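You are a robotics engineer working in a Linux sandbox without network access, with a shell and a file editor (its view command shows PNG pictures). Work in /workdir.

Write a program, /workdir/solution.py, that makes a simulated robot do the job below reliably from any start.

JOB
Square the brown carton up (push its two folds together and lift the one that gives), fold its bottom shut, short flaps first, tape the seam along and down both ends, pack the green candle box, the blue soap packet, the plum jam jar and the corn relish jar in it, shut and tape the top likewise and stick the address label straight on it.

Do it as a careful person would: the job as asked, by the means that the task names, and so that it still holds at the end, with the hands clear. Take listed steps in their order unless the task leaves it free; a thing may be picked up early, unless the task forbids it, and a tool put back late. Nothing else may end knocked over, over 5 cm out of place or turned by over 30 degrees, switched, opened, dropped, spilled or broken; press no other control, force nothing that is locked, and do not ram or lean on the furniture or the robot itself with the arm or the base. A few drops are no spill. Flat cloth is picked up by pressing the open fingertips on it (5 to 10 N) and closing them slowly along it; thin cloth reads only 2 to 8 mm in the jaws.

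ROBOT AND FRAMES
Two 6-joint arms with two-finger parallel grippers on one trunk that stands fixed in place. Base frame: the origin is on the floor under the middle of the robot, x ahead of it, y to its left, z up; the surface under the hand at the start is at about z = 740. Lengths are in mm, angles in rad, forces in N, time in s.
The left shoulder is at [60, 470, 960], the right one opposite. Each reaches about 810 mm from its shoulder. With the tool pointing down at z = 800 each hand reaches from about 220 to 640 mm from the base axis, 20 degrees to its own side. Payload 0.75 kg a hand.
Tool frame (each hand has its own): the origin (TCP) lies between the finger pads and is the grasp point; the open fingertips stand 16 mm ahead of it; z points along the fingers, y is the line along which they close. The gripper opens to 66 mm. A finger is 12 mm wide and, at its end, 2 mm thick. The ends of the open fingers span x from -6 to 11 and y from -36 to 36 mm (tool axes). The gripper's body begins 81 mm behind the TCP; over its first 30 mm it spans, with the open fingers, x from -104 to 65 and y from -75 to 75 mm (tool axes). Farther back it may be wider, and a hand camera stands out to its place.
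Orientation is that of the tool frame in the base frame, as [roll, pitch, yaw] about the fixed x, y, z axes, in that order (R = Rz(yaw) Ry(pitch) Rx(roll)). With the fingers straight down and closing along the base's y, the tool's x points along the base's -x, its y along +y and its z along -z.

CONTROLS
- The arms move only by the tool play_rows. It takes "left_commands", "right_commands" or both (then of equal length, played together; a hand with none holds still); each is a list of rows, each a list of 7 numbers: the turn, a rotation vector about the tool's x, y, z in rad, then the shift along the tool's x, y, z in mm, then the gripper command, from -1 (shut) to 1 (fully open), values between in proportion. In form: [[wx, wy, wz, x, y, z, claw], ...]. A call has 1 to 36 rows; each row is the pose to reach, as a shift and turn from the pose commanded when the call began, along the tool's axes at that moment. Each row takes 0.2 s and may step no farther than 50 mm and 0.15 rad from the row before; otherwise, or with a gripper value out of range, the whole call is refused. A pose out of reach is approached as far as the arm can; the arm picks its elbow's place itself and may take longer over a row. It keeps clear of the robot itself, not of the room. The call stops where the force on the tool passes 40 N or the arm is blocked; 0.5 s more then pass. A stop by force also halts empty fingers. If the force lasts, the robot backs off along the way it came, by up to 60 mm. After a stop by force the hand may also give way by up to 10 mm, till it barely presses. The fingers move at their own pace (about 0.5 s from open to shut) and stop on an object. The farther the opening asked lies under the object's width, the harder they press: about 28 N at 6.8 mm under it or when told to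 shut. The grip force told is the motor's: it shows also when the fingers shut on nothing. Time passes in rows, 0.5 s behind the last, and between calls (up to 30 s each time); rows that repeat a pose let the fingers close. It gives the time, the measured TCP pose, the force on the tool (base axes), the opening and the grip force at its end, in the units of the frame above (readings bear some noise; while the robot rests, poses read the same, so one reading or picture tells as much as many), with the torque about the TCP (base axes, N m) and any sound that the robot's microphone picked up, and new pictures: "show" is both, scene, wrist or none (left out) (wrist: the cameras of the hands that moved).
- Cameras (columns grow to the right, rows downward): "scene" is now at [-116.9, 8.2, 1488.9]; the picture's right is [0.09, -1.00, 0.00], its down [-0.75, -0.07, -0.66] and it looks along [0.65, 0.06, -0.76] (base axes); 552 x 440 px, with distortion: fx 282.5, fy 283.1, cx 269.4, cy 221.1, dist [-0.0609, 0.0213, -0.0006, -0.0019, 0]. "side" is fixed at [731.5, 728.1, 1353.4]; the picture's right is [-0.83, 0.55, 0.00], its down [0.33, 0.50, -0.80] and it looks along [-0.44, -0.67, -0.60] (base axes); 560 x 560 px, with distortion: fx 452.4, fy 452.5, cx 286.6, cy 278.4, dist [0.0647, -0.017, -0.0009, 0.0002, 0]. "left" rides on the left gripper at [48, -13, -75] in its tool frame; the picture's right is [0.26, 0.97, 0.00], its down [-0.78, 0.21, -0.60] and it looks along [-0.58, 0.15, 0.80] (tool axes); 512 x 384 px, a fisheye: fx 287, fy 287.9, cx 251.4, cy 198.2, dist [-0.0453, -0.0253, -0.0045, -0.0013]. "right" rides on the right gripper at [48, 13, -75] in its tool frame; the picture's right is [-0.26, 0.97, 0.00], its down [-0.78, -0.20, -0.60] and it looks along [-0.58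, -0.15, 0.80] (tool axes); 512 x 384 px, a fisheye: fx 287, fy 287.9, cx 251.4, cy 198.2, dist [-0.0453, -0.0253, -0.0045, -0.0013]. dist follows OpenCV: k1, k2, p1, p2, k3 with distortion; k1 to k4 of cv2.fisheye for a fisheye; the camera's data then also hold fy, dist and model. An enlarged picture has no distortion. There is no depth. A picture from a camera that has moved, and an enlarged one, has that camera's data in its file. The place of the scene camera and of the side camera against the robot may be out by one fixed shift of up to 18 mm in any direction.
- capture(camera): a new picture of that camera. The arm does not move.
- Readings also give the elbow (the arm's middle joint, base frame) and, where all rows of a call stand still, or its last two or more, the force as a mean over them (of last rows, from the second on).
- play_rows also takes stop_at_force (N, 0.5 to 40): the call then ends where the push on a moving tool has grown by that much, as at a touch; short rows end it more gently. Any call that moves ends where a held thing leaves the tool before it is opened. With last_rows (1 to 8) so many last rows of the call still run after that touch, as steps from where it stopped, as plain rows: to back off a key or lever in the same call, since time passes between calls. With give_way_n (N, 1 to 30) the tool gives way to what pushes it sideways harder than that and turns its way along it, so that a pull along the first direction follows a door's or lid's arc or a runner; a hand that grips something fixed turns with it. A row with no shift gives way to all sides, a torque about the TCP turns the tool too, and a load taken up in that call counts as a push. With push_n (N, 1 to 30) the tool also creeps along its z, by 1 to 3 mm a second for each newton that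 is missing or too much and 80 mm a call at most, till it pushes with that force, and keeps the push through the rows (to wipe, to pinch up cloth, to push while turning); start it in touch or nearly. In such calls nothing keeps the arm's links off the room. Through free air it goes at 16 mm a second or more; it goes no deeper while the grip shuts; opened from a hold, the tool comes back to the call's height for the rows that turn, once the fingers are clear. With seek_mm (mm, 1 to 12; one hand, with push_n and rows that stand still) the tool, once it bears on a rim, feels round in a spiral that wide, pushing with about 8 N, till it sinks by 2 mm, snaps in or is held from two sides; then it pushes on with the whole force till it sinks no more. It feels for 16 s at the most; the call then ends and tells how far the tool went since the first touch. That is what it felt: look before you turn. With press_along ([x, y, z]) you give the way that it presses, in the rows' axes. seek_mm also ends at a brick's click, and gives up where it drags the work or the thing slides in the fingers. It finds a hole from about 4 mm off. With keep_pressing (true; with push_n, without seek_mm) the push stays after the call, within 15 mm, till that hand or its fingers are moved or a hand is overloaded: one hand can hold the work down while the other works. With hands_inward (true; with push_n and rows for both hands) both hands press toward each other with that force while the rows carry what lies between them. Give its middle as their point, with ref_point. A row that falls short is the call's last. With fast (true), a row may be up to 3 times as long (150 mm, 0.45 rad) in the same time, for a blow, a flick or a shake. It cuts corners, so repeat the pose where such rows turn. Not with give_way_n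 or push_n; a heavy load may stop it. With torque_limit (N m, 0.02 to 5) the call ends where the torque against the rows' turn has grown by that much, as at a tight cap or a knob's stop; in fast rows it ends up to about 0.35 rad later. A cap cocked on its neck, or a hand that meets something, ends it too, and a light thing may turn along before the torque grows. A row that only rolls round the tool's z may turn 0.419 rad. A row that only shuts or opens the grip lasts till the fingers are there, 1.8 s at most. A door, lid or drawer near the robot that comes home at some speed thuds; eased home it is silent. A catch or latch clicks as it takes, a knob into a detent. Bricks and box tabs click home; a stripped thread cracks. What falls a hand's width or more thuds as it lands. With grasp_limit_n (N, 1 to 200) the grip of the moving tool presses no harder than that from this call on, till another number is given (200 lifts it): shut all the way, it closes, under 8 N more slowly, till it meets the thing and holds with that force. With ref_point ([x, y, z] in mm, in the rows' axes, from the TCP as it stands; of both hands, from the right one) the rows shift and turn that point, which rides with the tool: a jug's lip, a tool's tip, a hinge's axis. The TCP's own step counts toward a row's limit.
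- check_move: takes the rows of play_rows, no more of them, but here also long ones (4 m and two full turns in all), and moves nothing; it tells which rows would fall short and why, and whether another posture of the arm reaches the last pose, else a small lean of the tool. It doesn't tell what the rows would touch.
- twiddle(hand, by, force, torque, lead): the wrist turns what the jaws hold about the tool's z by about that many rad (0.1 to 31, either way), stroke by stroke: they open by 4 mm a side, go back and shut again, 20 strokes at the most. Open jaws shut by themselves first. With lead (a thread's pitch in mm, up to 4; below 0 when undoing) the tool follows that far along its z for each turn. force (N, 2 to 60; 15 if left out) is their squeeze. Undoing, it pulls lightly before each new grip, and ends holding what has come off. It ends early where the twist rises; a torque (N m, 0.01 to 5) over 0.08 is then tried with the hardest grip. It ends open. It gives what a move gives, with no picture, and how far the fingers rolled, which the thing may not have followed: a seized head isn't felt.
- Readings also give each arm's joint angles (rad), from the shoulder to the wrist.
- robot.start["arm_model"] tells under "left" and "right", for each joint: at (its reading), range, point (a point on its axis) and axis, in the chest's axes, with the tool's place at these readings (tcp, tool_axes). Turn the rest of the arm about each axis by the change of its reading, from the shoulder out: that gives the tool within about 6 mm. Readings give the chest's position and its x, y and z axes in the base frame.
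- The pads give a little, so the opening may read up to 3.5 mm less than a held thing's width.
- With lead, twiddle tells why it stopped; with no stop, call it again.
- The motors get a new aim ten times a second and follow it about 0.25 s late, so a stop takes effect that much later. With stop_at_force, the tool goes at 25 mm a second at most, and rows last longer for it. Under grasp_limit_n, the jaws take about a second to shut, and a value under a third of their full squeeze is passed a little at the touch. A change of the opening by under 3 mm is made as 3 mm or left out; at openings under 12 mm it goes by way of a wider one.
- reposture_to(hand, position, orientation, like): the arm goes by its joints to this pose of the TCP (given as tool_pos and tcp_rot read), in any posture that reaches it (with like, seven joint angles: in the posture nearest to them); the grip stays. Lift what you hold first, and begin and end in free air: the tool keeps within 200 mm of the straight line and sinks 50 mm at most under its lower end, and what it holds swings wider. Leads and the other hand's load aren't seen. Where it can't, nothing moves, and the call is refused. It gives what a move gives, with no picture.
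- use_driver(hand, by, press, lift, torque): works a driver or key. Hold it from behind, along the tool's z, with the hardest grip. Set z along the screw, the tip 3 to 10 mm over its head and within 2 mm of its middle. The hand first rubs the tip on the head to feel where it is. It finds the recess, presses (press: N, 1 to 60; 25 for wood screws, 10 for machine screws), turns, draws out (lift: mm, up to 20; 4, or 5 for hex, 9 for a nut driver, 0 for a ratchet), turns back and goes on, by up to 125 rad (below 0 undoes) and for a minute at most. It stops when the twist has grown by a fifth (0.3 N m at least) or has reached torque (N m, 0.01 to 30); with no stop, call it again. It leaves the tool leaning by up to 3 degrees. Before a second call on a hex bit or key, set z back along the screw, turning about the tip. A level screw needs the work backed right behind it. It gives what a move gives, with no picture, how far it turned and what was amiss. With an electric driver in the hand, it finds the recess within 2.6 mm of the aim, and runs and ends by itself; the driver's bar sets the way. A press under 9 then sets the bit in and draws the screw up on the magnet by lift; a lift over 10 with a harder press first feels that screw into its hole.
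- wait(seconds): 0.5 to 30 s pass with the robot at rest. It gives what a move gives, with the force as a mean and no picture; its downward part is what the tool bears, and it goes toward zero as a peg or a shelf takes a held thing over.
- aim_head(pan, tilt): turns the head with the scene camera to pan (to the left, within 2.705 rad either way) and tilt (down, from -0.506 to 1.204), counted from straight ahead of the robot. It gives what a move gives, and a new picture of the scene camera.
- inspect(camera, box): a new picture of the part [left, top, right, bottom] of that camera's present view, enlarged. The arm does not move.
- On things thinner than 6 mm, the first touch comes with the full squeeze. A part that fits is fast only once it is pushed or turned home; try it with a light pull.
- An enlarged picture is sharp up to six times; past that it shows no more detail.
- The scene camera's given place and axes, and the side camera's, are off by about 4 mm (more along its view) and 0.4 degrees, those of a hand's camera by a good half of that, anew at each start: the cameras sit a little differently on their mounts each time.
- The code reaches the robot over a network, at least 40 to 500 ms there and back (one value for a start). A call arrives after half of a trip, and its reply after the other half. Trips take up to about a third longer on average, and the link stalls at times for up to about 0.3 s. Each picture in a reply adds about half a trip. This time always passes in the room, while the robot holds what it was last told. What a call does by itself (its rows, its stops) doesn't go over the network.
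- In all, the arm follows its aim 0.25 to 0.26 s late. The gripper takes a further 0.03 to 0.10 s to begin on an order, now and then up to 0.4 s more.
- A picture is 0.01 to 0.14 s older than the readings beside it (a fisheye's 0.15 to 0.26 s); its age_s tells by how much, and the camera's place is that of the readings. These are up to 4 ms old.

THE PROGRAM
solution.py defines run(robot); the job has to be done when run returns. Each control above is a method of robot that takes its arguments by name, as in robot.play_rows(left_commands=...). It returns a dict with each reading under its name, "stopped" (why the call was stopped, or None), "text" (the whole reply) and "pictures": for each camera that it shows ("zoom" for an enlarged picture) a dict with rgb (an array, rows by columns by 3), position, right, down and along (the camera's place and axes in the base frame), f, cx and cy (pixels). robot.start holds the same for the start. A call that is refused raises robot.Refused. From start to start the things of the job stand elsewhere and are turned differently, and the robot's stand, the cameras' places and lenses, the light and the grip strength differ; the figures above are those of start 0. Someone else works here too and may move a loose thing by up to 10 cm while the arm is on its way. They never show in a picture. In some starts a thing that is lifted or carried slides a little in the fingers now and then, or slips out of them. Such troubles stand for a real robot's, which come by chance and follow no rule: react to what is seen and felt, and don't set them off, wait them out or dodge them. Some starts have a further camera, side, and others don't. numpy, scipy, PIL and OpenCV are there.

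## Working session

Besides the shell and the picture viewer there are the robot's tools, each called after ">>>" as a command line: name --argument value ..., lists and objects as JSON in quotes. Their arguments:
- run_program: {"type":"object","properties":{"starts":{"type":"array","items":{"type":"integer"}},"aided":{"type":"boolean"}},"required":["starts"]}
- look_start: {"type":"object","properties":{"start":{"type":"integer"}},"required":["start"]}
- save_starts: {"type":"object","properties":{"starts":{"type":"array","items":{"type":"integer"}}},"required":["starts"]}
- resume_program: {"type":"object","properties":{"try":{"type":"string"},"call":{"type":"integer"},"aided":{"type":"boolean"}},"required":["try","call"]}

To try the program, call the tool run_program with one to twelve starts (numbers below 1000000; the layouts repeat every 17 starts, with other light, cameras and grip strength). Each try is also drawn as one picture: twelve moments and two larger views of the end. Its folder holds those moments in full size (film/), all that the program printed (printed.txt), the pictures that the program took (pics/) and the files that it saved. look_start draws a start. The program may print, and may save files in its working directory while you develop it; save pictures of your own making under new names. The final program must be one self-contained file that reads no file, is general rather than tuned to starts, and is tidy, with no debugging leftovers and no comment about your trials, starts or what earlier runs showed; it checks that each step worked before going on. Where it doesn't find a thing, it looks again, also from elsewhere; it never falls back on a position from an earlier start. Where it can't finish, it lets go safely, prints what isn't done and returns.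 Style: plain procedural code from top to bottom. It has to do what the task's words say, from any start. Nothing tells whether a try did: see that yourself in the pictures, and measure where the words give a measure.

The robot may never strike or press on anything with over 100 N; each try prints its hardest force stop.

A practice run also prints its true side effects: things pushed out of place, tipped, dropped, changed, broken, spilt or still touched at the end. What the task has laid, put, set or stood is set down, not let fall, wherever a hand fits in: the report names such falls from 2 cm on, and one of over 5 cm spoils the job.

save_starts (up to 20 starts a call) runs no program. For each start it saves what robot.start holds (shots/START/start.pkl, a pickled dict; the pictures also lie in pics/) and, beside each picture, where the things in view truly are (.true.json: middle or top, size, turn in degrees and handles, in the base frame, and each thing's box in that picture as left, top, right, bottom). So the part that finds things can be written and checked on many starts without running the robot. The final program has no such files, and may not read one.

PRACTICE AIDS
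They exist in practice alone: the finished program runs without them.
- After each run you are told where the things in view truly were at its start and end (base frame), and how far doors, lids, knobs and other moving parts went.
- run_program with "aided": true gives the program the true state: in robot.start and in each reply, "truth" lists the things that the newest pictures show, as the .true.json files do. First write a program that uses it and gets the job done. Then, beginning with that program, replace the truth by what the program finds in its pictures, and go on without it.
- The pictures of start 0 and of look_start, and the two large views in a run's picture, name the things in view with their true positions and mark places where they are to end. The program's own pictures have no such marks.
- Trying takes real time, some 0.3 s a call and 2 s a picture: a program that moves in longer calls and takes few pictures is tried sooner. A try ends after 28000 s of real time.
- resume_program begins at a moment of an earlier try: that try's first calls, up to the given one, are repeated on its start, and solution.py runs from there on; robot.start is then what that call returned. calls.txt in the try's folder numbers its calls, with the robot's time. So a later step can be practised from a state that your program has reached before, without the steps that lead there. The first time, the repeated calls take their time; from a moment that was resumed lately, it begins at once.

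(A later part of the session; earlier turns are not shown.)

>>> run_program --starts '[76,78,80,87,88,89,90,91,92,94,96,101]' --aided true

```text
start 76: the program ran to its end; ended at 1128 s after 648 calls; force stops 0; side effects: none; picture: runs/102_start76/film.png
truly, at the start (base frame, mm): brown carton middle [447.0, -31.0, 742.0], turned -68.0 degrees; green candle box middle [499.0, 329.0, 760.0], turned -92.0 degrees; brown carton inside top [405.0, -47.0, 828.0], turned -68.0 degrees; blue soap packet middle [513.0, 203.0, 755.0], turned 61.0 degrees; plum jam jar middle [382.0, 314.0, 773.0], turned -113.0 degrees; corn relish jar middle [398.0, 206.0, 773.0], turned -77.0 degrees; address label middle [656.0, -368.0, 815.0], turned -80.0 degrees; brown carton front bottom flap middle [359.0, -65.0, 742.0], turned to 0.0 degrees (shut 90.0, open 0.0); brown carton left bottom flap middle [350.0, -31.0, 749.0], turned to 0.0 degrees (shut 90.0, open 0.0); brown carton back bottom flap middle [422.0, -223.0, 752.0], turned to 0.0 degrees (shut 90.0, open 0.0); brown carton left wall middle [434.0, 2.0, 749.0], turned to 2.0 degrees (shut 90.0, open 0.0); brown carton back wall middle [509.0, -188.0, 752.0], turned to 178.0 degrees (shut 90.0, open 0.0); brown carton left top flap middle [517.0, 35.0, 749.0], turned to 0.0 degrees (shut 90.0, open 0.0); brown carton front top flap middle [534.0, 4.0, 742.0], turned to 0.0 degrees (shut 90.0, open 0.0); brown carton back top flap middle [596.0, -154.0, 752.0], turned to 0.0 degrees (shut 90.0, open 0.0); red tape gun middle [654.0, 310.0, 769.0], turned -82.0 degrees
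truly, at the end (base frame, mm): brown carton middle [340.0, 59.0, 792.0], turned 44.0 degrees; green candle box middle [463.0, -17.0, 767.0], turned -137.0 degrees; brown carton inside top [400.0, -3.0, 748.0], turned 44.0 degrees; blue soap packet middle [463.0, -24.0, 802.0], turned -137.0 degrees; plum jam jar middle [437.0, 58.0, 781.0], turned -129.0 degrees; corn relish jar middle [385.0, 8.0, 777.0], turned -62.0 degrees; address label middle [437.0, -35.0, 845.0], turned -44.0 degrees
truly, parts that move: brown carton front bottom flap turns from 90 (shut) to 0 (open) degrees: 0 at the start, -1 to 90.6 on the way, 90 at the end; brown carton left bottom flap turns from 90 (shut) to 0 (open) degrees: 0 at the start, 0 to 167.2 on the way, 89.7 at the end; brown carton back bottom flap turns from 90 (shut) to 0 (open) degrees: 0 at the start, -12.6 to 90.3 on the way, 90 at the end; brown carton left wall turns from 90 (shut) to 0 (open) degrees: 2 at the start, 2 to 135 on the way, 89.5 at the end; brown carton back wall turns from 90 (shut) to 0 (open) degrees: 178 at the start, 45 to 178 on the way, 90.5 at the end; brown carton left top flap turns from 90 (shut) to 0 (open) degrees: 0 at the start, 0 to 163.2 on the way, 89.9 at the end; brown carton front top flap turns from 90 (shut) to 0 (open) degrees: 0 at the start, -81.6 to 90.3 on the way, 90.1 at the end; brown carton back top flap turns from 90 (shut) to 0 (open) degrees: 0 at the start, -80.1 to 90.2 on the way, 90.2 at the end
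done 1127.2

start 78: the program ran to its end; ended at 1154 s after 668 calls; force stops 1, the hardest at 44 N; side effects: none; picture: runs/102_start78/film.png
truly, at the start (base frame, mm): green candle box middle [422.0, 253.0, 760.0], turned -20.0 degrees; brown carton inside top [413.0, -55.0, 828.0], turned -93.0 degrees; blue soap packet middle [459.0, 398.0, 755.0], turned 127.0 degrees; plum jam jar middle [347.0, 357.0, 773.0], turned 126.0 degrees; corn relish jar middle [340.0, 148.0, 773.0], turned -83.0 degrees; address label middle [463.0, -422.0, 815.0], turned -121.0 degrees; brown carton front bottom flap middle [364.0, -53.0, 742.0], turned to 0.0 degrees (shut 90.0, open 0.0); brown carton left bottom flap middle [369.0, -18.0, 749.0], turned to 0.0 degrees (shut 90.0, open 0.0); brown carton back bottom flap middle [356.0, -222.0, 752.0], turned to 0.0 degrees (shut 90.0, open 0.0); brown carton left wall middle [459.0, -22.0, 749.0], turned to 2.0 degrees (shut 90.0, open 0.0); brown carton back wall middle [450.0, -226.0, 752.0], turned to 178.0 degrees (shut 90.0, open 0.0); brown carton right bottom flap middle [359.0, -258.0, 745.0], turned to -0.0 degrees (shut 90.0, open 0.0); brown carton right wall middle [449.0, -262.0, 745.0], turned to 2.0 degrees (shut 90.0, open 0.0); brown carton left top flap middle [549.0, -25.0, 749.0], turned to 0.0 degrees (shut 90.0, open 0.0); brown carton front top flap middle [551.0, -61.0, 742.0], turned to 0.0 degrees (shut 90.0, open 0.0); brown carton back top flap middle [544.0, -230.0, 752.0], turned to 0.0 degrees (shut 90.0, open 0.0)
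truly, at the end (base frame, mm): brown carton middle [342.0, 44.0, 792.0], turned 49.0 degrees; green candle box middle [467.0, -27.0, 767.0], turned 51.0 degrees; brown carton inside top [408.0, -13.0, 748.0], turned 49.0 degrees; blue soap packet middle [477.0, -22.0, 802.0], turned 51.0 degrees; plum jam jar middle [435.0, 47.0, 781.0], turned 115.0 degrees; corn relish jar middle [387.0, -6.0, 777.0], turned -157.0 degrees; address label middle [444.0, -38.0, 845.0], turned -39.0 degrees; label feeder middle [485.0, -435.0, 777.0], turned -121.0 degrees
truly, parts that move: brown carton front bottom flap turns from 90 (shut) to 0 (open) degrees: 0 at the start, -0.7 to 90.3 on the way, 90 at the end; brown carton left bottom flap turns from 90 (shut) to 0 (open) degrees: 0 at the start, 0 to 169.2 on the way, 89.7 at the end; brown carton back bottom flap turns from 90 (shut) to 0 (open) degrees: 0 at the start, -12.7 to 90.3 on the way, 90 at the end; brown carton left wall turns from 90 (shut) to 0 (open) degrees: 2 at the start, 2 to 135 on the way, 92 at the end; brown carton back wall turns from 90 (shut) to 0 (open) degrees: 178 at the start, 45 to 178 on the way, 88 at the end; brown carton right bottom flap turns from 90 (shut) to 0 (open) degrees: -0 at the start, -0 to 172 on the way, 89.7 at the end; brown carton right wall turns from 90 (shut) to 0 (open) degrees: 2 at the start, 2 to 135 on the way, 92 at the end; brown carton left top flap turns from 90 (shut) to 0 (open) degrees: 0 at the start, 0 to 163 on the way, 89.8 at the end
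open_carton: the right hand fell short
seal: stopped in row 23 (right hand): the force on the tool passed its limit at 44 N (the readings are from after the stop); the commanded pose is now the measured one
done 1153.2

start 80: the program ran to its end; ended at 1238 s after 605 calls; force stops 0; side effects: none; picture: runs/102_start80/film.png
truly, at the start (base frame, mm): brown carton middle [393.0, 115.0, 742.0], turned -89.0 degrees; green candle box middle [403.0, 466.0, 760.0], turned 85.0 degrees; brown carton inside top [349.0, 114.0, 828.0], turned -89.0 degrees; blue soap packet middle [370.0, 341.0, 755.0], turned 16.0 degrees; plum jam jar middle [307.0, 489.0, 773.0], turned -89.0 degrees; corn relish jar middle [279.0, 276.0, 773.0], turned -155.0 degrees; address label middle [428.0, -322.0, 815.0], turned -59.0 degrees; brown carton back bottom flap middle [303.0, -57.0, 752.0], turned to 0.0 degrees (shut 90.0, open 0.0); brown carton front bottom flap middle [299.0, 113.0, 742.0], turned to 0.0 degrees (shut 90.0, open 0.0); brown carton back wall middle [397.0, -55.0, 752.0], turned to 178.0 degrees (shut 90.0, open 0.0); brown carton left bottom flap middle [303.0, 148.0, 749.0], turned to 0.0 degrees (shut 90.0, open 0.0); brown carton left wall middle [393.0, 150.0, 749.0], turned to 2.0 degrees (shut 90.0, open 0.0); brown carton back top flap middle [490.0, -53.0, 752.0], turned to 0.0 degrees (shut 90.0, open 0.0); brown carton front top flap middle [487.0, 117.0, 742.0], turned to 0.0 degrees (shut 90.0, open 0.0); brown carton left top flap middle [483.0, 152.0, 749.0], turned to 0.0 degrees (shut 90.0, open 0.0); red tape gun middle [551.0, 402.0, 769.0], turned -88.0 degrees
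truly, at the end (base frame, mm): brown carton middle [320.0, 47.0, 792.0], turned 44.0 degrees; green candle box middle [445.0, -26.0, 767.0], turned -135.0 degrees; brown carton inside top [380.0, -15.0, 748.0], turned 44.0 degrees; blue soap packet middle [449.0, -32.0, 802.0], turned 47.0 degrees; plum jam jar middle [416.0, 45.0, 781.0], turned -130.0 degrees; corn relish jar middle [363.0, -6.0, 777.0], turned -110.0 degrees; address label middle [409.0, -42.0, 845.0], turned -44.0 degrees; label feeder middle [453.0, -314.0, 777.0], turned -60.0 degrees; red tape gun middle [543.0, 403.0, 769.0], turned -89.0 degrees
truly, parts that move: brown carton back bottom flap turns from 90 (shut) to 0 (open) degrees: 0 at the start, -12.2 to 90.3 on the way, 90 at the end; brown carton front bottom flap turns from 90 (shut) to 0 (open) degrees: 0 at the start, -0.9 to 90.6 on the way, 90 at the end; brown carton back wall turns from 90 (shut) to 0 (open) degrees: 178 at the start, 45 to 178 on the way, 90.1 at the end; brown carton left bottom flap turns from 90 (shut) to 0 (open) degrees: 0 at the start, 0 to 172 on the way, 89.7 at the end; brown carton left wall turns from 90 (shut) to 0 (open) degrees: 2 at the start, 2 to 135 on the way, 89.9 at the end; brown carton back top flap turns from 90 (shut) to 0 (open) degrees: 0 at the start, -75.8 to 90.3 on the way, 90.2 at the end; brown carton front top flap turns from 90 (shut) to 0 (open) degrees: 0 at the start, -86.1 to 90.3 on the way, 90.1 at the end; brown carton left top flap turns from 90 (shut) to 0 (open) degrees: 0 at the start, 0 to 161.2 on the way, 89.9 at the end
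done 1235.2

start 87: the program ran to its end; ended at 1287 s after 718 calls; force stops 0; side effects: none; picture: runs/102_start87/film.png
truly, at the start (base frame, mm): brown carton middle [426.0, 11.0, 742.0], turned -86.0 degrees; green candle box middle [463.0, 357.0, 760.0], turned -48.0 degrees; brown carton inside top [382.0, 7.0, 828.0], turned -86.0 degrees; blue soap packet middle [468.0, 209.0, 755.0], turned 14.0 degrees; plum jam jar middle [332.0, 316.0, 773.0], turned -75.0 degrees; corn relish jar middle [377.0, 233.0, 773.0], turned -95.0 degrees; address label middle [472.0, -403.0, 815.0], turned -129.0 degrees; brown carton back bottom flap middle [345.0, -166.0, 752.0], turned to 0.0 degrees (shut 90.0, open 0.0); brown carton front bottom flap middle [332.0, 4.0, 742.0], turned to 0.0 degrees (shut 90.0, open 0.0); brown carton left bottom flap middle [334.0, 39.0, 749.0], turned to 0.0 degrees (shut 90.0, open 0.0); brown carton back wall middle [439.0, -159.0, 752.0], turned to 178.0 degrees (shut 90.0, open 0.0); brown carton left wall middle [423.0, 46.0, 749.0], turned to 2.0 degrees (shut 90.0, open 0.0); brown carton back top flap middle [532.0, -152.0, 752.0], turned to 0.0 degrees (shut 90.0, open 0.0); brown carton front top flap middle [520.0, 17.0, 742.0], turned to 0.0 degrees (shut 90.0, open 0.0); brown carton left top flap middle [513.0, 52.0, 749.0], turned to 0.0 degrees (shut 90.0, open 0.0); red tape gun middle [609.0, 350.0, 769.0], turned -82.0 degrees
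truly, at the end (base frame, mm): brown carton middle [332.0, 67.0, 792.0], turned 44.0 degrees; green candle box middle [452.0, -11.0, 767.0], turned 43.0 degrees; brown carton inside top [392.0, 5.0, 748.0], turned 44.0 degrees; blue soap packet middle [459.0, -12.0, 802.0], turned -136.0 degrees; plum jam jar middle [426.0, 68.0, 781.0], turned 89.0 degrees; corn relish jar middle [372.0, 20.0, 777.0], turned 159.0 degrees; address label middle [427.0, -21.0, 845.0], turned -43.0 degrees; label feeder middle [493.0, -419.0, 777.0], turned -129.0 degrees
truly, parts that move: brown carton back bottom flap turns from 90 (shut) to 0 (open) degrees: 0 at the start, -12.1 to 90.4 on the way, 90 at the end; brown carton front bottom flap turns from 90 (shut) to 0 (open) degrees: 0 at the start, -0.8 to 90.4 on the way, 90 at the end; brown carton left bottom flap turns from 90 (shut) to 0 (open) degrees: 0 at the start, 0 to 170.4 on the way, 89.7 at the end; brown carton back wall turns from 90 (shut) to 0 (open) degrees: 178 at the start, 45 to 178 on the way, 91.7 at the end; brown carton left wall turns from 90 (shut) to 0 (open) degrees: 2 at the start, 2 to 135 on the way, 88.3 at the end; brown carton back top flap turns from 90 (shut) to 0 (open) degrees: 0 at the start, -77 to 90.3 on the way, 90.2 at the end; brown carton front top flap turns from 90 (shut) to 0 (open) degrees: 0 at the start, -86 to 90.3 on the way, 90.1 at the end; brown carton left top flap turns from 90 (shut) to 0 (open) degrees: 0 at the start, 0 to 163.5 on the way, 89.9 at the end
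seal: stopped in row 1 (left hand): the arm was blocked; the commanded pose is now the measured one
done 1286.3

start 88: the program ran to its end; ended at 1401 s after 661 calls; force stops 0; side effects: none; picture: runs/102_start88/film.png
truly, at the start (base frame, mm): brown carton middle [415.0, 5.0, 742.0], turned -90.0 degrees; green candle box middle [415.0, 325.0, 760.0], turned 98.0 degrees; brown carton inside top [370.0, 5.0, 828.0], turned -90.0 degrees; blue soap packet middle [410.0, 198.0, 755.0], turned -4.0 degrees; plum jam jar middle [311.0, 368.0, 773.0], turned 159.0 degrees; corn relish jar middle [305.0, 205.0, 773.0], turned -90.0 degrees; address label middle [495.0, -400.0, 815.0], turned -90.0 degrees; brown carton front bottom flap middle [321.0, 5.0, 742.0], turned to 0.0 degrees (shut 90.0, open 0.0); brown carton back bottom flap middle [321.0, -165.0, 752.0], turned to 0.0 degrees (shut 90.0, open 0.0); brown carton left bottom flap middle [325.0, 40.0, 749.0], turned to 0.0 degrees (shut 90.0, open 0.0); brown carton back wall middle [415.0, -165.0, 752.0], turned to 178.0 degrees (shut 90.0, open 0.0); brown carton left wall middle [415.0, 40.0, 749.0], turned to 2.0 degrees (shut 90.0, open 0.0); brown carton front top flap middle [509.0, 5.0, 742.0], turned to 0.0 degrees (shut 90.0, open 0.0); brown carton back top flap middle [509.0, -165.0, 752.0], turned to 0.0 degrees (shut 90.0, open 0.0); brown carton left top flap middle [505.0, 40.0, 749.0], turned to 0.0 degrees (shut 90.0, open 0.0); red tape gun middle [550.0, 306.0, 769.0], turned -82.0 degrees
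truly, at the end (base frame, mm): brown carton middle [309.0, 56.0, 792.0], turned 47.0 degrees; green candle box middle [435.0, -9.0, 767.0], turned 48.0 degrees; brown carton inside top [372.0, -2.0, 748.0], turned 47.0 degrees; blue soap packet middle [440.0, -15.0, 802.0], turned -133.0 degrees; plum jam jar middle [402.0, 62.0, 781.0], turned 117.0 degrees; corn relish jar middle [354.0, 10.0, 777.0], turned -73.0 degrees; address label middle [405.0, -30.0, 845.0], turned -41.0 degrees; label feeder middle [521.0, -400.0, 777.0], turned -90.0 degrees
truly, parts that move: brown carton front bottom flap turns from 90 (shut) to 0 (open) degrees: 0 at the start, -1.4 to 90.5 on the way, 90 at the end; brown carton back bottom flap turns from 90 (shut) to 0 (open) degrees: 0 at the start, -11.6 to 90.4 on the way, 90 at the end; brown carton left bottom flap turns from 90 (shut) to 0 (open) degrees: 0 at the start, 0 to 169.4 on the way, 89.7 at the end; brown carton back wall turns from 90 (shut) to 0 (open) degrees: 178 at the start, 45 to 178 on the way, 89.4 at the end; brown carton left wall turns from 90 (shut) to 0 (open) degrees: 2 at the start, 2 to 135 on the way, 90.6 at the end; brown carton front top flap turns from 90 (shut) to 0 (open) degrees: 0 at the start, -82.3 to 90.3 on the way, 90.1 at the end; brown carton back top flap turns from 90 (shut) to 0 (open) degrees: 0 at the start, -83.1 to 90.3 on the way, 90.2 at the end; brown carton left top flap turns from 90 (shut) to 0 (open) degrees: 0 at the start, 0 to 160.2 on the way, 89.9 at the end
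done 1397.5

start 89: the program ran to its end; ended at 1828 s after 922 calls; force stops 0; side effects: none; picture: runs/102_start89/film.png
truly, at the start (base frame, mm): brown carton middle [339.0, 39.0, 742.0], turned -77.0 degrees; green candle box middle [309.0, 364.0, 760.0], turned -99.0 degrees; brown carton inside top [296.0, 29.0, 828.0], turned -77.0 degrees; blue soap packet middle [314.0, 245.0, 755.0], turned 4.0 degrees; plum jam jar middle [228.0, 348.0, 773.0], turned 45.0 degrees; corn relish jar middle [223.0, 235.0, 773.0], turned -61.0 degrees; address label middle [408.0, -361.0, 815.0], turned -88.0 degrees; red tape gun middle [451.0, 422.0, 769.0], turned -97.0 degrees; brown carton back bottom flap middle [286.0, -148.0, 752.0], turned to 0.0 degrees (shut 90.0, open 0.0); brown carton front bottom flap middle [248.0, 17.0, 742.0], turned to 0.0 degrees (shut 90.0, open 0.0); brown carton back wall middle [378.0, -127.0, 752.0], turned to 178.0 degrees (shut 90.0, open 0.0); brown carton left bottom flap middle [244.0, 53.0, 749.0], turned to 0.0 degrees (shut 90.0, open 0.0); brown carton left wall middle [331.0, 73.0, 749.0], turned to 2.0 degrees (shut 90.0, open 0.0); brown carton back top flap middle [469.0, -105.0, 752.0], turned to 0.0 degrees (shut 90.0, open 0.0); brown carton front top flap middle [431.0, 60.0, 742.0], turned to 0.0 degrees (shut 90.0, open 0.0); brown carton left top flap middle [419.0, 93.0, 749.0], turned to 0.0 degrees (shut 90.0, open 0.0)
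truly, at the end (base frame, mm): brown carton middle [364.0, 156.0, 876.0], turned -147.0 degrees; green candle box middle [309.0, 364.0, 760.0], turned -99.0 degrees; brown carton inside top [412.0, 84.0, 921.0], turned -147.0 degrees; blue soap packet middle [314.0, 245.0, 755.0], turned 4.0 degrees; plum jam jar middle [228.0, 348.0, 773.0], turned 45.0 degrees; corn relish jar middle [223.0, 235.0, 773.0], turned -61.0 degrees; address label middle [408.0, -361.0, 815.0], turned -88.0 degrees; label feeder middle [434.0, -360.0, 777.0], turned -88.0 degrees; red tape gun middle [453.0, 423.0, 769.0], turned -95.0 degrees
truly, parts that move: brown carton back bottom flap turns from 90 (shut) to 0 (open) degrees: 0 at the start, -11.2 to 90.5 on the way, 90.2 at the end; brown carton front bottom flap turns from 90 (shut) to 0 (open) degrees: 0 at the start, -1.7 to 90.6 on the way, 90.3 at the end; brown carton back wall turns from 90 (shut) to 0 (open) degrees: 178 at the start, 45 to 178 on the way, 91.1 at the end; brown carton left bottom flap turns from 90 (shut) to 0 (open) degrees: 0 at the start, 0 to 168.6 on the way, 90 at the end; brown carton left wall turns from 90 (shut) to 0 (open) degrees: 2 at the start, 2 to 135 on the way, 88.9 at the end; brown carton back top flap turns from 90 (shut) to 0 (open) degrees: 0 at the start, -1.8 to 1.9 on the way, 1 at the end; brown carton front top flap turns from 90 (shut) to 0 (open) degrees: 0 at the start, 0 to 3.3 on the way, 0 at the end; brown carton left top flap turns from 90 (shut) to 0 (open) degrees: 0 at the start, 0 to 0.9 on the way, 0.9 at the end
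seal: the tape does not cover the seam and both ends
seal: stopped in row 7 (left hand): the held thing left the tool; the commanded pose is now the measured one
seal: the right hand cannot reach [467. 122. 967.]
seal: the right hand cannot reach [470. 122. 967.]
TROUBLE in seal given up []

start 90: the program ran to its end; ended at 1374 s after 672 calls; force stops 1, the hardest at 45 N; side effects: none; picture: runs/102_start90/film.png
truly, at the start (base frame, mm): brown carton middle [315.0, 105.0, 742.0], turned -90.0 degrees; green candle box middle [301.0, 426.0, 760.0], turned 119.0 degrees; brown carton inside top [270.0, 105.0, 828.0], turned -90.0 degrees; blue soap packet middle [302.0, 311.0, 755.0], turned -111.0 degrees; plum jam jar middle [205.0, 405.0, 773.0], turned -90.0 degrees; corn relish jar middle [205.0, 305.0, 773.0], turned -90.0 degrees; address label middle [395.0, -300.0, 815.0], turned -90.0 degrees; label feeder middle [421.0, -300.0, 777.0], turned -90.0 degrees; red tape gun middle [450.0, 406.0, 769.0], turned -82.0 degrees; brown carton left wall middle [315.0, 140.0, 749.0], turned to 2.0 degrees (shut 90.0, open 0.0); brown carton left top flap middle [405.0, 140.0, 749.0], turned to 0.0 degrees (shut 90.0, open 0.0); brown carton left bottom flap middle [225.0, 140.0, 749.0], turned to 0.0 degrees (shut 90.0, open 0.0)
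truly, at the end (base frame, mm): brown carton middle [308.0, 51.0, 792.0], turned 51.0 degrees; green candle box middle [449.0, -4.0, 767.0], turned 52.0 degrees; brown carton inside top [375.0, -4.0, 748.0], turned 51.0 degrees; blue soap packet middle [449.0, -8.0, 802.0], turned 52.0 degrees; plum jam jar middle [402.0, 64.0, 781.0], turned 141.0 degrees; corn relish jar middle [361.0, 12.0, 777.0], turned -39.0 degrees; address label middle [395.0, -300.0, 815.0], turned -90.0 degrees; label feeder middle [421.0, -300.0, 777.0], turned -90.0 degrees; red tape gun middle [236.0, -263.0, 767.0], turned 78.0 degrees
truly, parts that move: brown carton left wall turns from 90 (shut) to 0 (open) degrees: 2 at the start, 2 to 135 on the way, 88.8 at the end; brown carton left top flap turns from 90 (shut) to 0 (open) degrees: 0 at the start, 0 to 162.7 on the way, 89.5 at the end; brown carton left bottom flap turns from 90 (shut) to 0 (open) degrees: 0 at the start, 0 to 170.9 on the way, 89.7 at the end; brown carton front top flap turns from 90 (shut) to 0 (open) degrees: 0 at the start, -83.7 to 90.3 on the way, 53.4 at the end; brown carton front bottom flap turns from 90 (shut) to 0 (open) degrees: 0 at the start, -1.9 to 90.7 on the way, 90 at the end; brown carton back wall turns from 90 (shut) to 0 (open) degrees: 178 at the start, 45 to 178 on the way, 91.2 at the end; brown carton back bottom flap turns from 90 (shut) to 0 (open) degrees: 0 at the start, -11.2 to 90.5 on the way, 90 at the end; brown carton right wall turns from 90 (shut) to 0 (open) degrees: 2 at the start, 2 to 135 on the way, 88.8 at the end
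fold_bottom_short_flaps: stopped in row 1 (right hand): the force on the tool passed its limit at 45 N (the readings are from after the stop); the commanded pose is now the measured one
seal: stopped in row 2 (left hand): the arm was blocked; the commanded pose is now the measured one
stopped in row 5 (left hand): the arm was blocked; the commanded pose is now the measured one
stopped in row 5 (left hand): the arm was blocked; the commanded pose is now the measured one
stopped in row 5 (left hand): the arm was blocked; the commanded pose is now the measured one
seal: the red tape gun is not to be seen
seal: the red tape gun is not to be seen
seal: the red tape gun is not to be seen
TROUBLE in seal2 given up []

start 91: the program ran to its end; ended at 1485 s after 746 calls; force stops 0; side effects: none; picture: runs/102_start91/film.png
truly, at the start (base frame, mm): brown carton middle [306.0, -20.0, 742.0], turned -93.0 degrees; green candle box middle [287.0, 407.0, 760.0], turned 162.0 degrees; brown carton inside top [262.0, -18.0, 828.0], turned -93.0 degrees; blue soap packet middle [327.0, 176.0, 755.0], turned 84.0 degrees; plum jam jar middle [253.0, 296.0, 773.0], turned 9.0 degrees; corn relish jar middle [242.0, 206.0, 773.0], turned -81.0 degrees; address label middle [434.0, -411.0, 815.0], turned -126.0 degrees; brown carton front top flap middle [400.0, -24.0, 742.0], turned to 0.0 degrees (shut 90.0, open 0.0); brown carton back top flap middle [392.0, -194.0, 752.0], turned to 0.0 degrees (shut 90.0, open 0.0); brown carton back wall middle [298.0, -189.0, 752.0], turned to 178.0 degrees (shut 90.0, open 0.0); brown carton left top flap middle [398.0, 11.0, 749.0], turned to 0.0 degrees (shut 90.0, open 0.0); brown carton left wall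 middle [308.0, 15.0, 749.0], turned to 2.0 degrees (shut 90.0, open 0.0); brown carton front bottom flap middle [213.0, -15.0, 742.0], turned to 0.0 degrees (shut 90.0, open 0.0); brown carton left bottom flap middle [218.0, 20.0, 749.0], turned to 0.0 degrees (shut 90.0, open 0.0); brown carton back bottom flap middle [204.0, -185.0, 752.0], turned to 0.0 degrees (shut 90.0, open 0.0); red tape gun middle [498.0, 318.0, 769.0], turned -81.0 degrees
truly, at the end (base frame, mm): brown carton middle [344.0, 51.0, 792.0], turned 40.0 degrees; green candle box middle [467.0, -24.0, 767.0], turned 40.0 degrees; brown carton inside top [400.0, -15.0, 748.0], turned 40.0 degrees; blue soap packet middle [476.0, -27.0, 802.0], turned -137.0 degrees; plum jam jar middle [440.0, 53.0, 781.0], turned -105.0 degrees; corn relish jar middle [389.0, 9.0, 777.0], turned -70.0 degrees; address label middle [431.0, -44.0, 845.0], turned -50.0 degrees; label feeder middle [455.0, -426.0, 777.0], turned -126.0 degrees; red tape gun middle [496.0, 320.0, 769.0], turned -78.0 degrees
truly, parts that move: brown carton front top flap turns from 90 (shut) to 0 (open) degrees: 0 at the start, -95.7 to 90.3 on the way, 90.1 at the end; brown carton back top flap turns from 90 (shut) to 0 (open) degrees: 0 at the start, -79.7 to 90.3 on the way, 90.2 at the end; brown carton back wall turns from 90 (shut) to 0 (open) degrees: 178 at the start, 45 to 178 on the way, 91.7 at the end; brown carton left top flap turns from 90 (shut) to 0 (open) degrees: 0 at the start, 0 to 163.5 on the way, 89.9 at the end; brown carton left wall turns from 90 (shut) to 0 (open) degrees: 2 at the start, 2 to 135 on the way, 88.3 at the end; brown carton front bottom flap turns from 90 (shut) to 0 (open) degrees: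 0 at the start, -1.3 to 90.4 on the way, 90 at the end; brown carton left bottom flap turns from 90 (shut) to 0 (open) degrees: 0 at the start, 0 to 172 on the way, 89.7 at the end; brown carton back bottom flap turns from 90 (shut) to 0 (open) degrees: 0 at the start, -12.5 to 90.4 on the way, 90 at the end
done 1483.0

start 92: the program ran to its end; ended at 1163 s after 591 calls; force stops 0; side effects: none; picture: runs/102_start92/film.png
truly, at the start (base frame, mm): brown carton middle [403.0, 64.0, 742.0], turned -90.0 degrees; green candle box middle [413.0, 453.0, 760.0], turned -109.0 degrees; brown carton inside top [358.0, 64.0, 828.0], turned -90.0 degrees; blue soap packet middle [441.0, 319.0, 755.0], turned -40.0 degrees; plum jam jar middle [288.0, 420.0, 773.0], turned -90.0 degrees; corn relish jar middle [305.0, 323.0, 773.0], turned -60.0 degrees; address label middle [471.0, -297.0, 815.0], turned -98.0 degrees; brown carton front bottom flap middle [309.0, 65.0, 742.0], turned to 0.0 degrees (shut 90.0, open 0.0); brown carton left bottom flap middle [313.0, 100.0, 749.0], turned to 0.0 degrees (shut 90.0, open 0.0); brown carton back bottom flap middle [307.0, -105.0, 752.0], turned to 0.0 degrees (shut 90.0, open 0.0); brown carton back wall middle [401.0, -106.0, 752.0], turned to 178.0 degrees (shut 90.0, open 0.0); brown carton left wall middle [403.0, 99.0, 749.0], turned to 2.0 degrees (shut 90.0, open 0.0); brown carton front top flap middle [496.0, 63.0, 742.0], turned to 0.0 degrees (shut 90.0, open 0.0); brown carton left top flap middle [493.0, 98.0, 749.0], turned to 0.0 degrees (shut 90.0, open 0.0); brown carton back top flap middle [495.0, -107.0, 752.0], turned to 0.0 degrees (shut 90.0, open 0.0); red tape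 gun middle [586.0, 428.0, 769.0], turned -95.0 degrees
truly, at the end (base frame, mm): brown carton middle [326.0, 72.0, 792.0], turned 42.0 degrees; green candle box middle [447.0, -7.0, 767.0], turned 42.0 degrees; brown carton inside top [384.0, 8.0, 748.0], turned 42.0 degrees; blue soap packet middle [459.0, -4.0, 802.0], turned 44.0 degrees; plum jam jar middle [427.0, 69.0, 781.0], turned -139.0 degrees; corn relish jar middle [373.0, 25.0, 777.0], turned -18.0 degrees; address label middle [420.0, -22.0, 845.0], turned -46.0 degrees; label feeder middle [495.0, -303.0, 777.0], turned -96.0 degrees; red tape gun middle [586.0, 433.0, 769.0], turned -93.0 degrees
truly, parts that move: brown carton front bottom flap turns from 90 (shut) to 0 (open) degrees: 0 at the start, -1.1 to 90.5 on the way, 90 at the end; brown carton left bottom flap turns from 90 (shut) to 0 (open) degrees: 0 at the start, 0 to 172 on the way, 89.7 at the end; brown carton back bottom flap turns from 90 (shut) to 0 (open) degrees: 0 at the start, -18.2 to 90.4 on the way, 90 at the end; brown carton back wall turns from 90 (shut) to 0 (open) degrees: 178 at the start, 45 to 178 on the way, 91.2 at the end; brown carton left wall turns from 90 (shut) to 0 (open) degrees: 2 at the start, 2 to 135 on the way, 88.8 at the end; brown carton front top flap turns from 90 (shut) to 0 (open) degrees: 0 at the start, -86.2 to 90.3 on the way, 90.1 at the end; brown carton left top flap turns from 90 (shut) to 0 (open) degrees: 0 at the start, -0.1 to 163.3 on the way, 90 at the end; brown carton back top flap turns from 90 (shut) to 0 (open) degrees: 0 at the start, -84.6 to 90.3 on the way, 90.2 at the end
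done 1161.3

start 94: the program ran to its end; ended at 1161 s after 605 calls; force stops 0; side effects: none; picture: runs/102_start94/film.png
truly, at the start (base frame, mm): brown carton middle [466.0, -82.0, 742.0], turned -109.0 degrees; green candle box middle [473.0, 333.0, 760.0], turned -102.0 degrees; brown carton inside top [424.0, -68.0, 828.0], turned -109.0 degrees; blue soap packet middle [472.0, 110.0, 755.0], turned -12.0 degrees; plum jam jar middle [369.0, 322.0, 773.0], turned -14.0 degrees; corn relish jar middle [360.0, 135.0, 773.0], turned 38.0 degrees; address label middle [574.0, -412.0, 815.0], turned -79.0 degrees; brown carton back bottom flap middle [322.0, -213.0, 752.0], turned to 0.0 degrees (shut 90.0, open 0.0); brown carton left bottom flap middle [392.0, -20.0, 749.0], turned to 0.0 degrees (shut 90.0, open 0.0); brown carton back wall middle [411.0, -243.0, 752.0], turned to 178.0 degrees (shut 90.0, open 0.0); brown carton front bottom flap middle [377.0, -52.0, 742.0], turned to 0.0 degrees (shut 90.0, open 0.0); brown carton left wall middle [477.0, -49.0, 749.0], turned to 2.0 degrees (shut 90.0, open 0.0); brown carton back top flap middle [500.0, -273.0, 752.0], turned to 0.0 degrees (shut 90.0, open 0.0); brown carton front top flap middle [555.0, -112.0, 742.0], turned to 0.0 degrees (shut 90.0, open 0.0); brown carton left top flap middle [562.0, -78.0, 749.0], turned to 0.0 degrees (shut 90.0, open 0.0); red tape gun middle [631.0, 281.0, 769.0], turned -76.0 degrees
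truly, at the end (base frame, mm): brown carton middle [313.0, 74.0, 792.0], turned 45.0 degrees; green candle box middle [438.0, -2.0, 767.0], turned -135.0 degrees; brown carton inside top [374.0, 13.0, 748.0], turned 45.0 degrees; blue soap packet middle [437.0, 0.0, 802.0], turned -137.0 degrees; plum jam jar middle [401.0, 74.0, 781.0], turned 0.0 degrees; corn relish jar middle [352.0, 27.0, 777.0], turned 53.0 degrees; address label middle [398.0, -17.0, 845.0], turned -48.0 degrees; label feeder middle [599.0, -407.0, 777.0], turned -79.0 degrees
truly, parts that move: brown carton back bottom flap turns from 90 (shut) to 0 (open) degrees: 0 at the start, -13.7 to 90.4 on the way, 90 at the end; brown carton left bottom flap turns from 90 (shut) to 0 (open) degrees: 0 at the start, 0 to 172 on the way, 89.7 at the end; brown carton back wall turns from 90 (shut) to 0 (open) degrees: 178 at the start, 45 to 178 on the way, 89.1 at the end; brown carton front bottom flap turns from 90 (shut) to 0 (open) degrees: 0 at the start, -0.8 to 90.6 on the way, 90 at the end; brown carton left wall turns from 90 (shut) to 0 (open) degrees: 2 at the start, 2 to 135 on the way, 90.9 at the end; brown carton back top flap turns from 90 (shut) to 0 (open) degrees: 0 at the start, -77.6 to 90.3 on the way, 90.2 at the end; brown carton front top flap turns from 90 (shut) to 0 (open) degrees: 0 at the start, -84.7 to 90.3 on the way, 90.1 at the end; brown carton left top flap turns from 90 (shut) to 0 (open) degrees: 0 at the start, 0 to 162.9 on the way, 89.9 at the end
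done 1159.8

start 96: the program ran to its end; ended at 22 s after 16 calls; force stops 0; side effects: none; picture: runs/102_start96/film.png
truly, at the start (base frame, mm): brown carton middle [322.0, 52.0, 742.0], turned -80.0 degrees; green candle box middle [359.0, 437.0, 760.0], turned -92.0 degrees; brown carton inside top [278.0, 45.0, 828.0], turned -80.0 degrees; blue soap packet middle [363.0, 340.0, 755.0], turned -1.0 degrees; plum jam jar middle [282.0, 440.0, 773.0], turned -179.0 degrees; corn relish jar middle [273.0, 312.0, 773.0], turned -25.0 degrees; address label middle [407.0, -308.0, 815.0], turned -123.0 degrees; brown carton left wall middle [316.0, 87.0, 749.0], turned to 2.0 degrees (shut 90.0, open 0.0); brown carton front top flap middle [414.0, 68.0, 742.0], turned to 0.0 degrees (shut 90.0, open 0.0); brown carton left top flap middle [405.0, 102.0, 749.0], turned to 0.0 degrees (shut 90.0, open 0.0); red tape gun middle [517.0, 445.0, 769.0], turned -100.0 degrees; brown carton back wall middle [351.0, -115.0, 752.0], turned to 178.0 degrees (shut 90.0, open 0.0); brown carton back top flap middle [443.0, -99.0, 752.0], turned to 0.0 degrees (shut 90.0, open 0.0); brown carton front bottom flap middle [229.0, 37.0, 742.0], turned to 0.0 degrees (shut 90.0, open 0.0); brown carton left bottom flap middle [227.0, 72.0, 749.0], turned to 0.0 degrees (shut 90.0, open 0.0); brown carton back bottom flap middle [258.0, -131.0, 752.0], turned to 0.0 degrees (shut 90.0, open 0.0)
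truly, at the end (base frame, mm): brown carton middle [322.0, 52.0, 742.0], turned -80.0 degrees; green candle box middle [359.0, 437.0, 760.0], turned -92.0 degrees; brown carton inside top [278.0, 45.0, 828.0], turned -80.0 degrees; blue soap packet middle [363.0, 340.0, 755.0], turned -1.0 degrees; plum jam jar middle [282.0, 440.0, 773.0], turned -179.0 degrees; corn relish jar middle [273.0, 312.0, 773.0], turned -25.0 degrees; address label middle [407.0, -308.0, 815.0], turned -123.0 degrees; brown carton left wall middle [316.0, 87.0, 749.0], turned to 2.0 degrees (shut 90.0, open 0.0); brown carton front top flap middle [414.0, 68.0, 742.0], turned to 0.0 degrees (shut 90.0, open 0.0); brown carton left top flap middle [405.0, 102.0, 749.0], turned to 0.0 degrees (shut 90.0, open 0.0); brown carton back wall middle [351.0, -115.0, 752.0], turned to 178.0 degrees (shut 90.0, open 0.0); brown carton back top flap middle [443.0, -99.0, 752.0], turned to 0.0 degrees (shut 90.0, open 0.0); brown carton front bottom flap middle [229.0, 37.0, 742.0], turned to 0.0 degrees (shut 90.0, open 0.0); brown carton left bottom flap middle [227.0, 72.0, 749.0], turned to 0.0 degrees (shut 90.0, open 0.0); brown carton back bottom flap middle [258.0, -131.0, 752.0], turned to 0.0 degrees (shut 90.0, open 0.0); leaflet middle [661.0, 16.0, 873.0], turned -100.0 degrees
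truly, parts that move: brown carton left wall turns from 90 (shut) to 0 (open) degrees: 2 at the start, 2 to 2 on the way, 2 at the end; brown carton front top flap turns from 90 (shut) to 0 (open) degrees: 0 at the start, 0 to 0 on the way, 0 at the end; brown carton left top flap turns from 90 (shut) to 0 (open) degrees: 0 at the start, 0 to 0 on the way, 0 at the end; brown carton back wall turns from 90 (shut) to 0 (open) degrees: 178 at the start, 178 to 178 on the way, 178 at the end; brown carton back top flap turns from 90 (shut) to 0 (open) degrees: 0 at the start, 0 to 0 on the way, 0 at the end; brown carton front bottom flap turns from 90 (shut) to 0 (open) degrees: 0 at the start, 0 to 0 on the way, 0 at the end; brown carton left bottom flap turns from 90 (shut) to 0 (open) degrees: 0 at the start, 0 to 0 on the way, 0 at the end; brown carton back bottom flap turns from 90 (shut) to 0 (open) degrees: 0 at the start, 0 to 0 on the way, 0 at the end
survey: the right hand cannot reach [366.   1. 980.]
the right hand cannot reach [354.  13. 983.]
the right hand cannot reach [366.   1. 980.]
survey: the right hand cannot reach [366.   1. 980.]
the right hand cannot reach [354.  13. 983.]
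the right hand cannot reach [366.   1. 980.]
survey: the right hand cannot reach [366.   1. 980.]
the right hand cannot reach [354.  13. 983.]
the right hand cannot reach [366.   1. 980.]
survey: the right hand cannot reach [366.   1. 980.]
the right hand cannot reach [354.  13. 983.]
the right hand cannot reach [366.   1. 980.]
TROUBLE in survey given up []

start 101: the program ran to its end; ended at 1238 s after 662 calls; force stops 0; side effects: none; picture: runs/102_start101/film.png
truly, at the start (base frame, mm): brown carton middle [359.0, 124.0, 742.0], turned -88.0 degrees; green candle box middle [450.0, 439.0, 760.0], turned -88.0 degrees; brown carton inside top [315.0, 122.0, 828.0], turned -88.0 degrees; blue soap packet middle [396.0, 326.0, 755.0], turned 16.0 degrees; plum jam jar middle [299.0, 486.0, 773.0], turned -104.0 degrees; corn relish jar middle [288.0, 373.0, 773.0], turned 111.0 degrees; address label middle [448.0, -246.0, 815.0], turned -77.0 degrees; brown carton back bottom flap middle [272.0, -49.0, 752.0], turned to 0.0 degrees (shut 90.0, open 0.0); brown carton back wall middle [365.0, -46.0, 752.0], turned to 178.0 degrees (shut 90.0, open 0.0); brown carton front bottom flap middle [266.0, 121.0, 742.0], turned to 0.0 degrees (shut 90.0, open 0.0); brown carton left bottom flap middle [268.0, 156.0, 749.0], turned to 0.0 degrees (shut 90.0, open 0.0); brown carton left wall middle [358.0, 159.0, 749.0], turned to 2.0 degrees (shut 90.0, open 0.0); red tape gun middle [585.0, 490.0, 769.0], turned -95.0 degrees; brown carton back top flap middle [459.0, -42.0, 752.0], turned to 0.0 degrees (shut 90.0, open 0.0); brown carton front top flap middle [453.0, 127.0, 742.0], turned to 0.0 degrees (shut 90.0, open 0.0); brown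 carton left top flap middle [448.0, 162.0, 749.0], turned to 0.0 degrees (shut 90.0, open 0.0)
truly, at the end (base frame, mm): brown carton middle [288.0, 73.0, 792.0], turned 44.0 degrees; green candle box middle [404.0, -6.0, 767.0], turned 48.0 degrees; brown carton inside top [348.0, 11.0, 748.0], turned 44.0 degrees; blue soap packet middle [406.0, -7.0, 802.0], turned 41.0 degrees; plum jam jar middle [376.0, 73.0, 781.0], turned -150.0 degrees; corn relish jar middle [323.0, 22.0, 777.0], turned 123.0 degrees; address label middle [377.0, -19.0, 845.0], turned -46.0 degrees; label feeder middle [485.0, -287.0, 777.0], turned -76.0 degrees; red tape gun middle [587.0, 487.0, 769.0], turned -97.0 degrees
truly, parts that move: brown carton back bottom flap turns from 90 (shut) to 0 (open) degrees: 0 at the start, -13.3 to 90.4 on the way, 90 at the end; brown carton back wall turns from 90 (shut) to 0 (open) degrees: 178 at the start, 45 to 178 on the way, 88.9 at the end; brown carton front bottom flap turns from 90 (shut) to 0 (open) degrees: 0 at the start, -1.2 to 90.4 on the way, 90 at the end; brown carton left bottom flap turns from 90 (shut) to 0 (open) degrees: 0 at the start, -0.3 to 171.2 on the way, 89.7 at the end; brown carton left wall turns from 90 (shut) to 0 (open) degrees: 2 at the start, 2 to 135 on the way, 91.1 at the end; brown carton back top flap turns from 90 (shut) to 0 (open) degrees: 0 at the start, -82.6 to 90.3 on the way, 90.2 at the end; brown carton front top flap turns from 90 (shut) to 0 (open) degrees: 0 at the start, -84.3 to 90.3 on the way, 90.1 at the end; brown carton left top flap turns from 90 (shut) to 0 (open) degrees: 0 at the start, 0 to 160.6 on the way, 89.9 at the end
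done 1236.7
```

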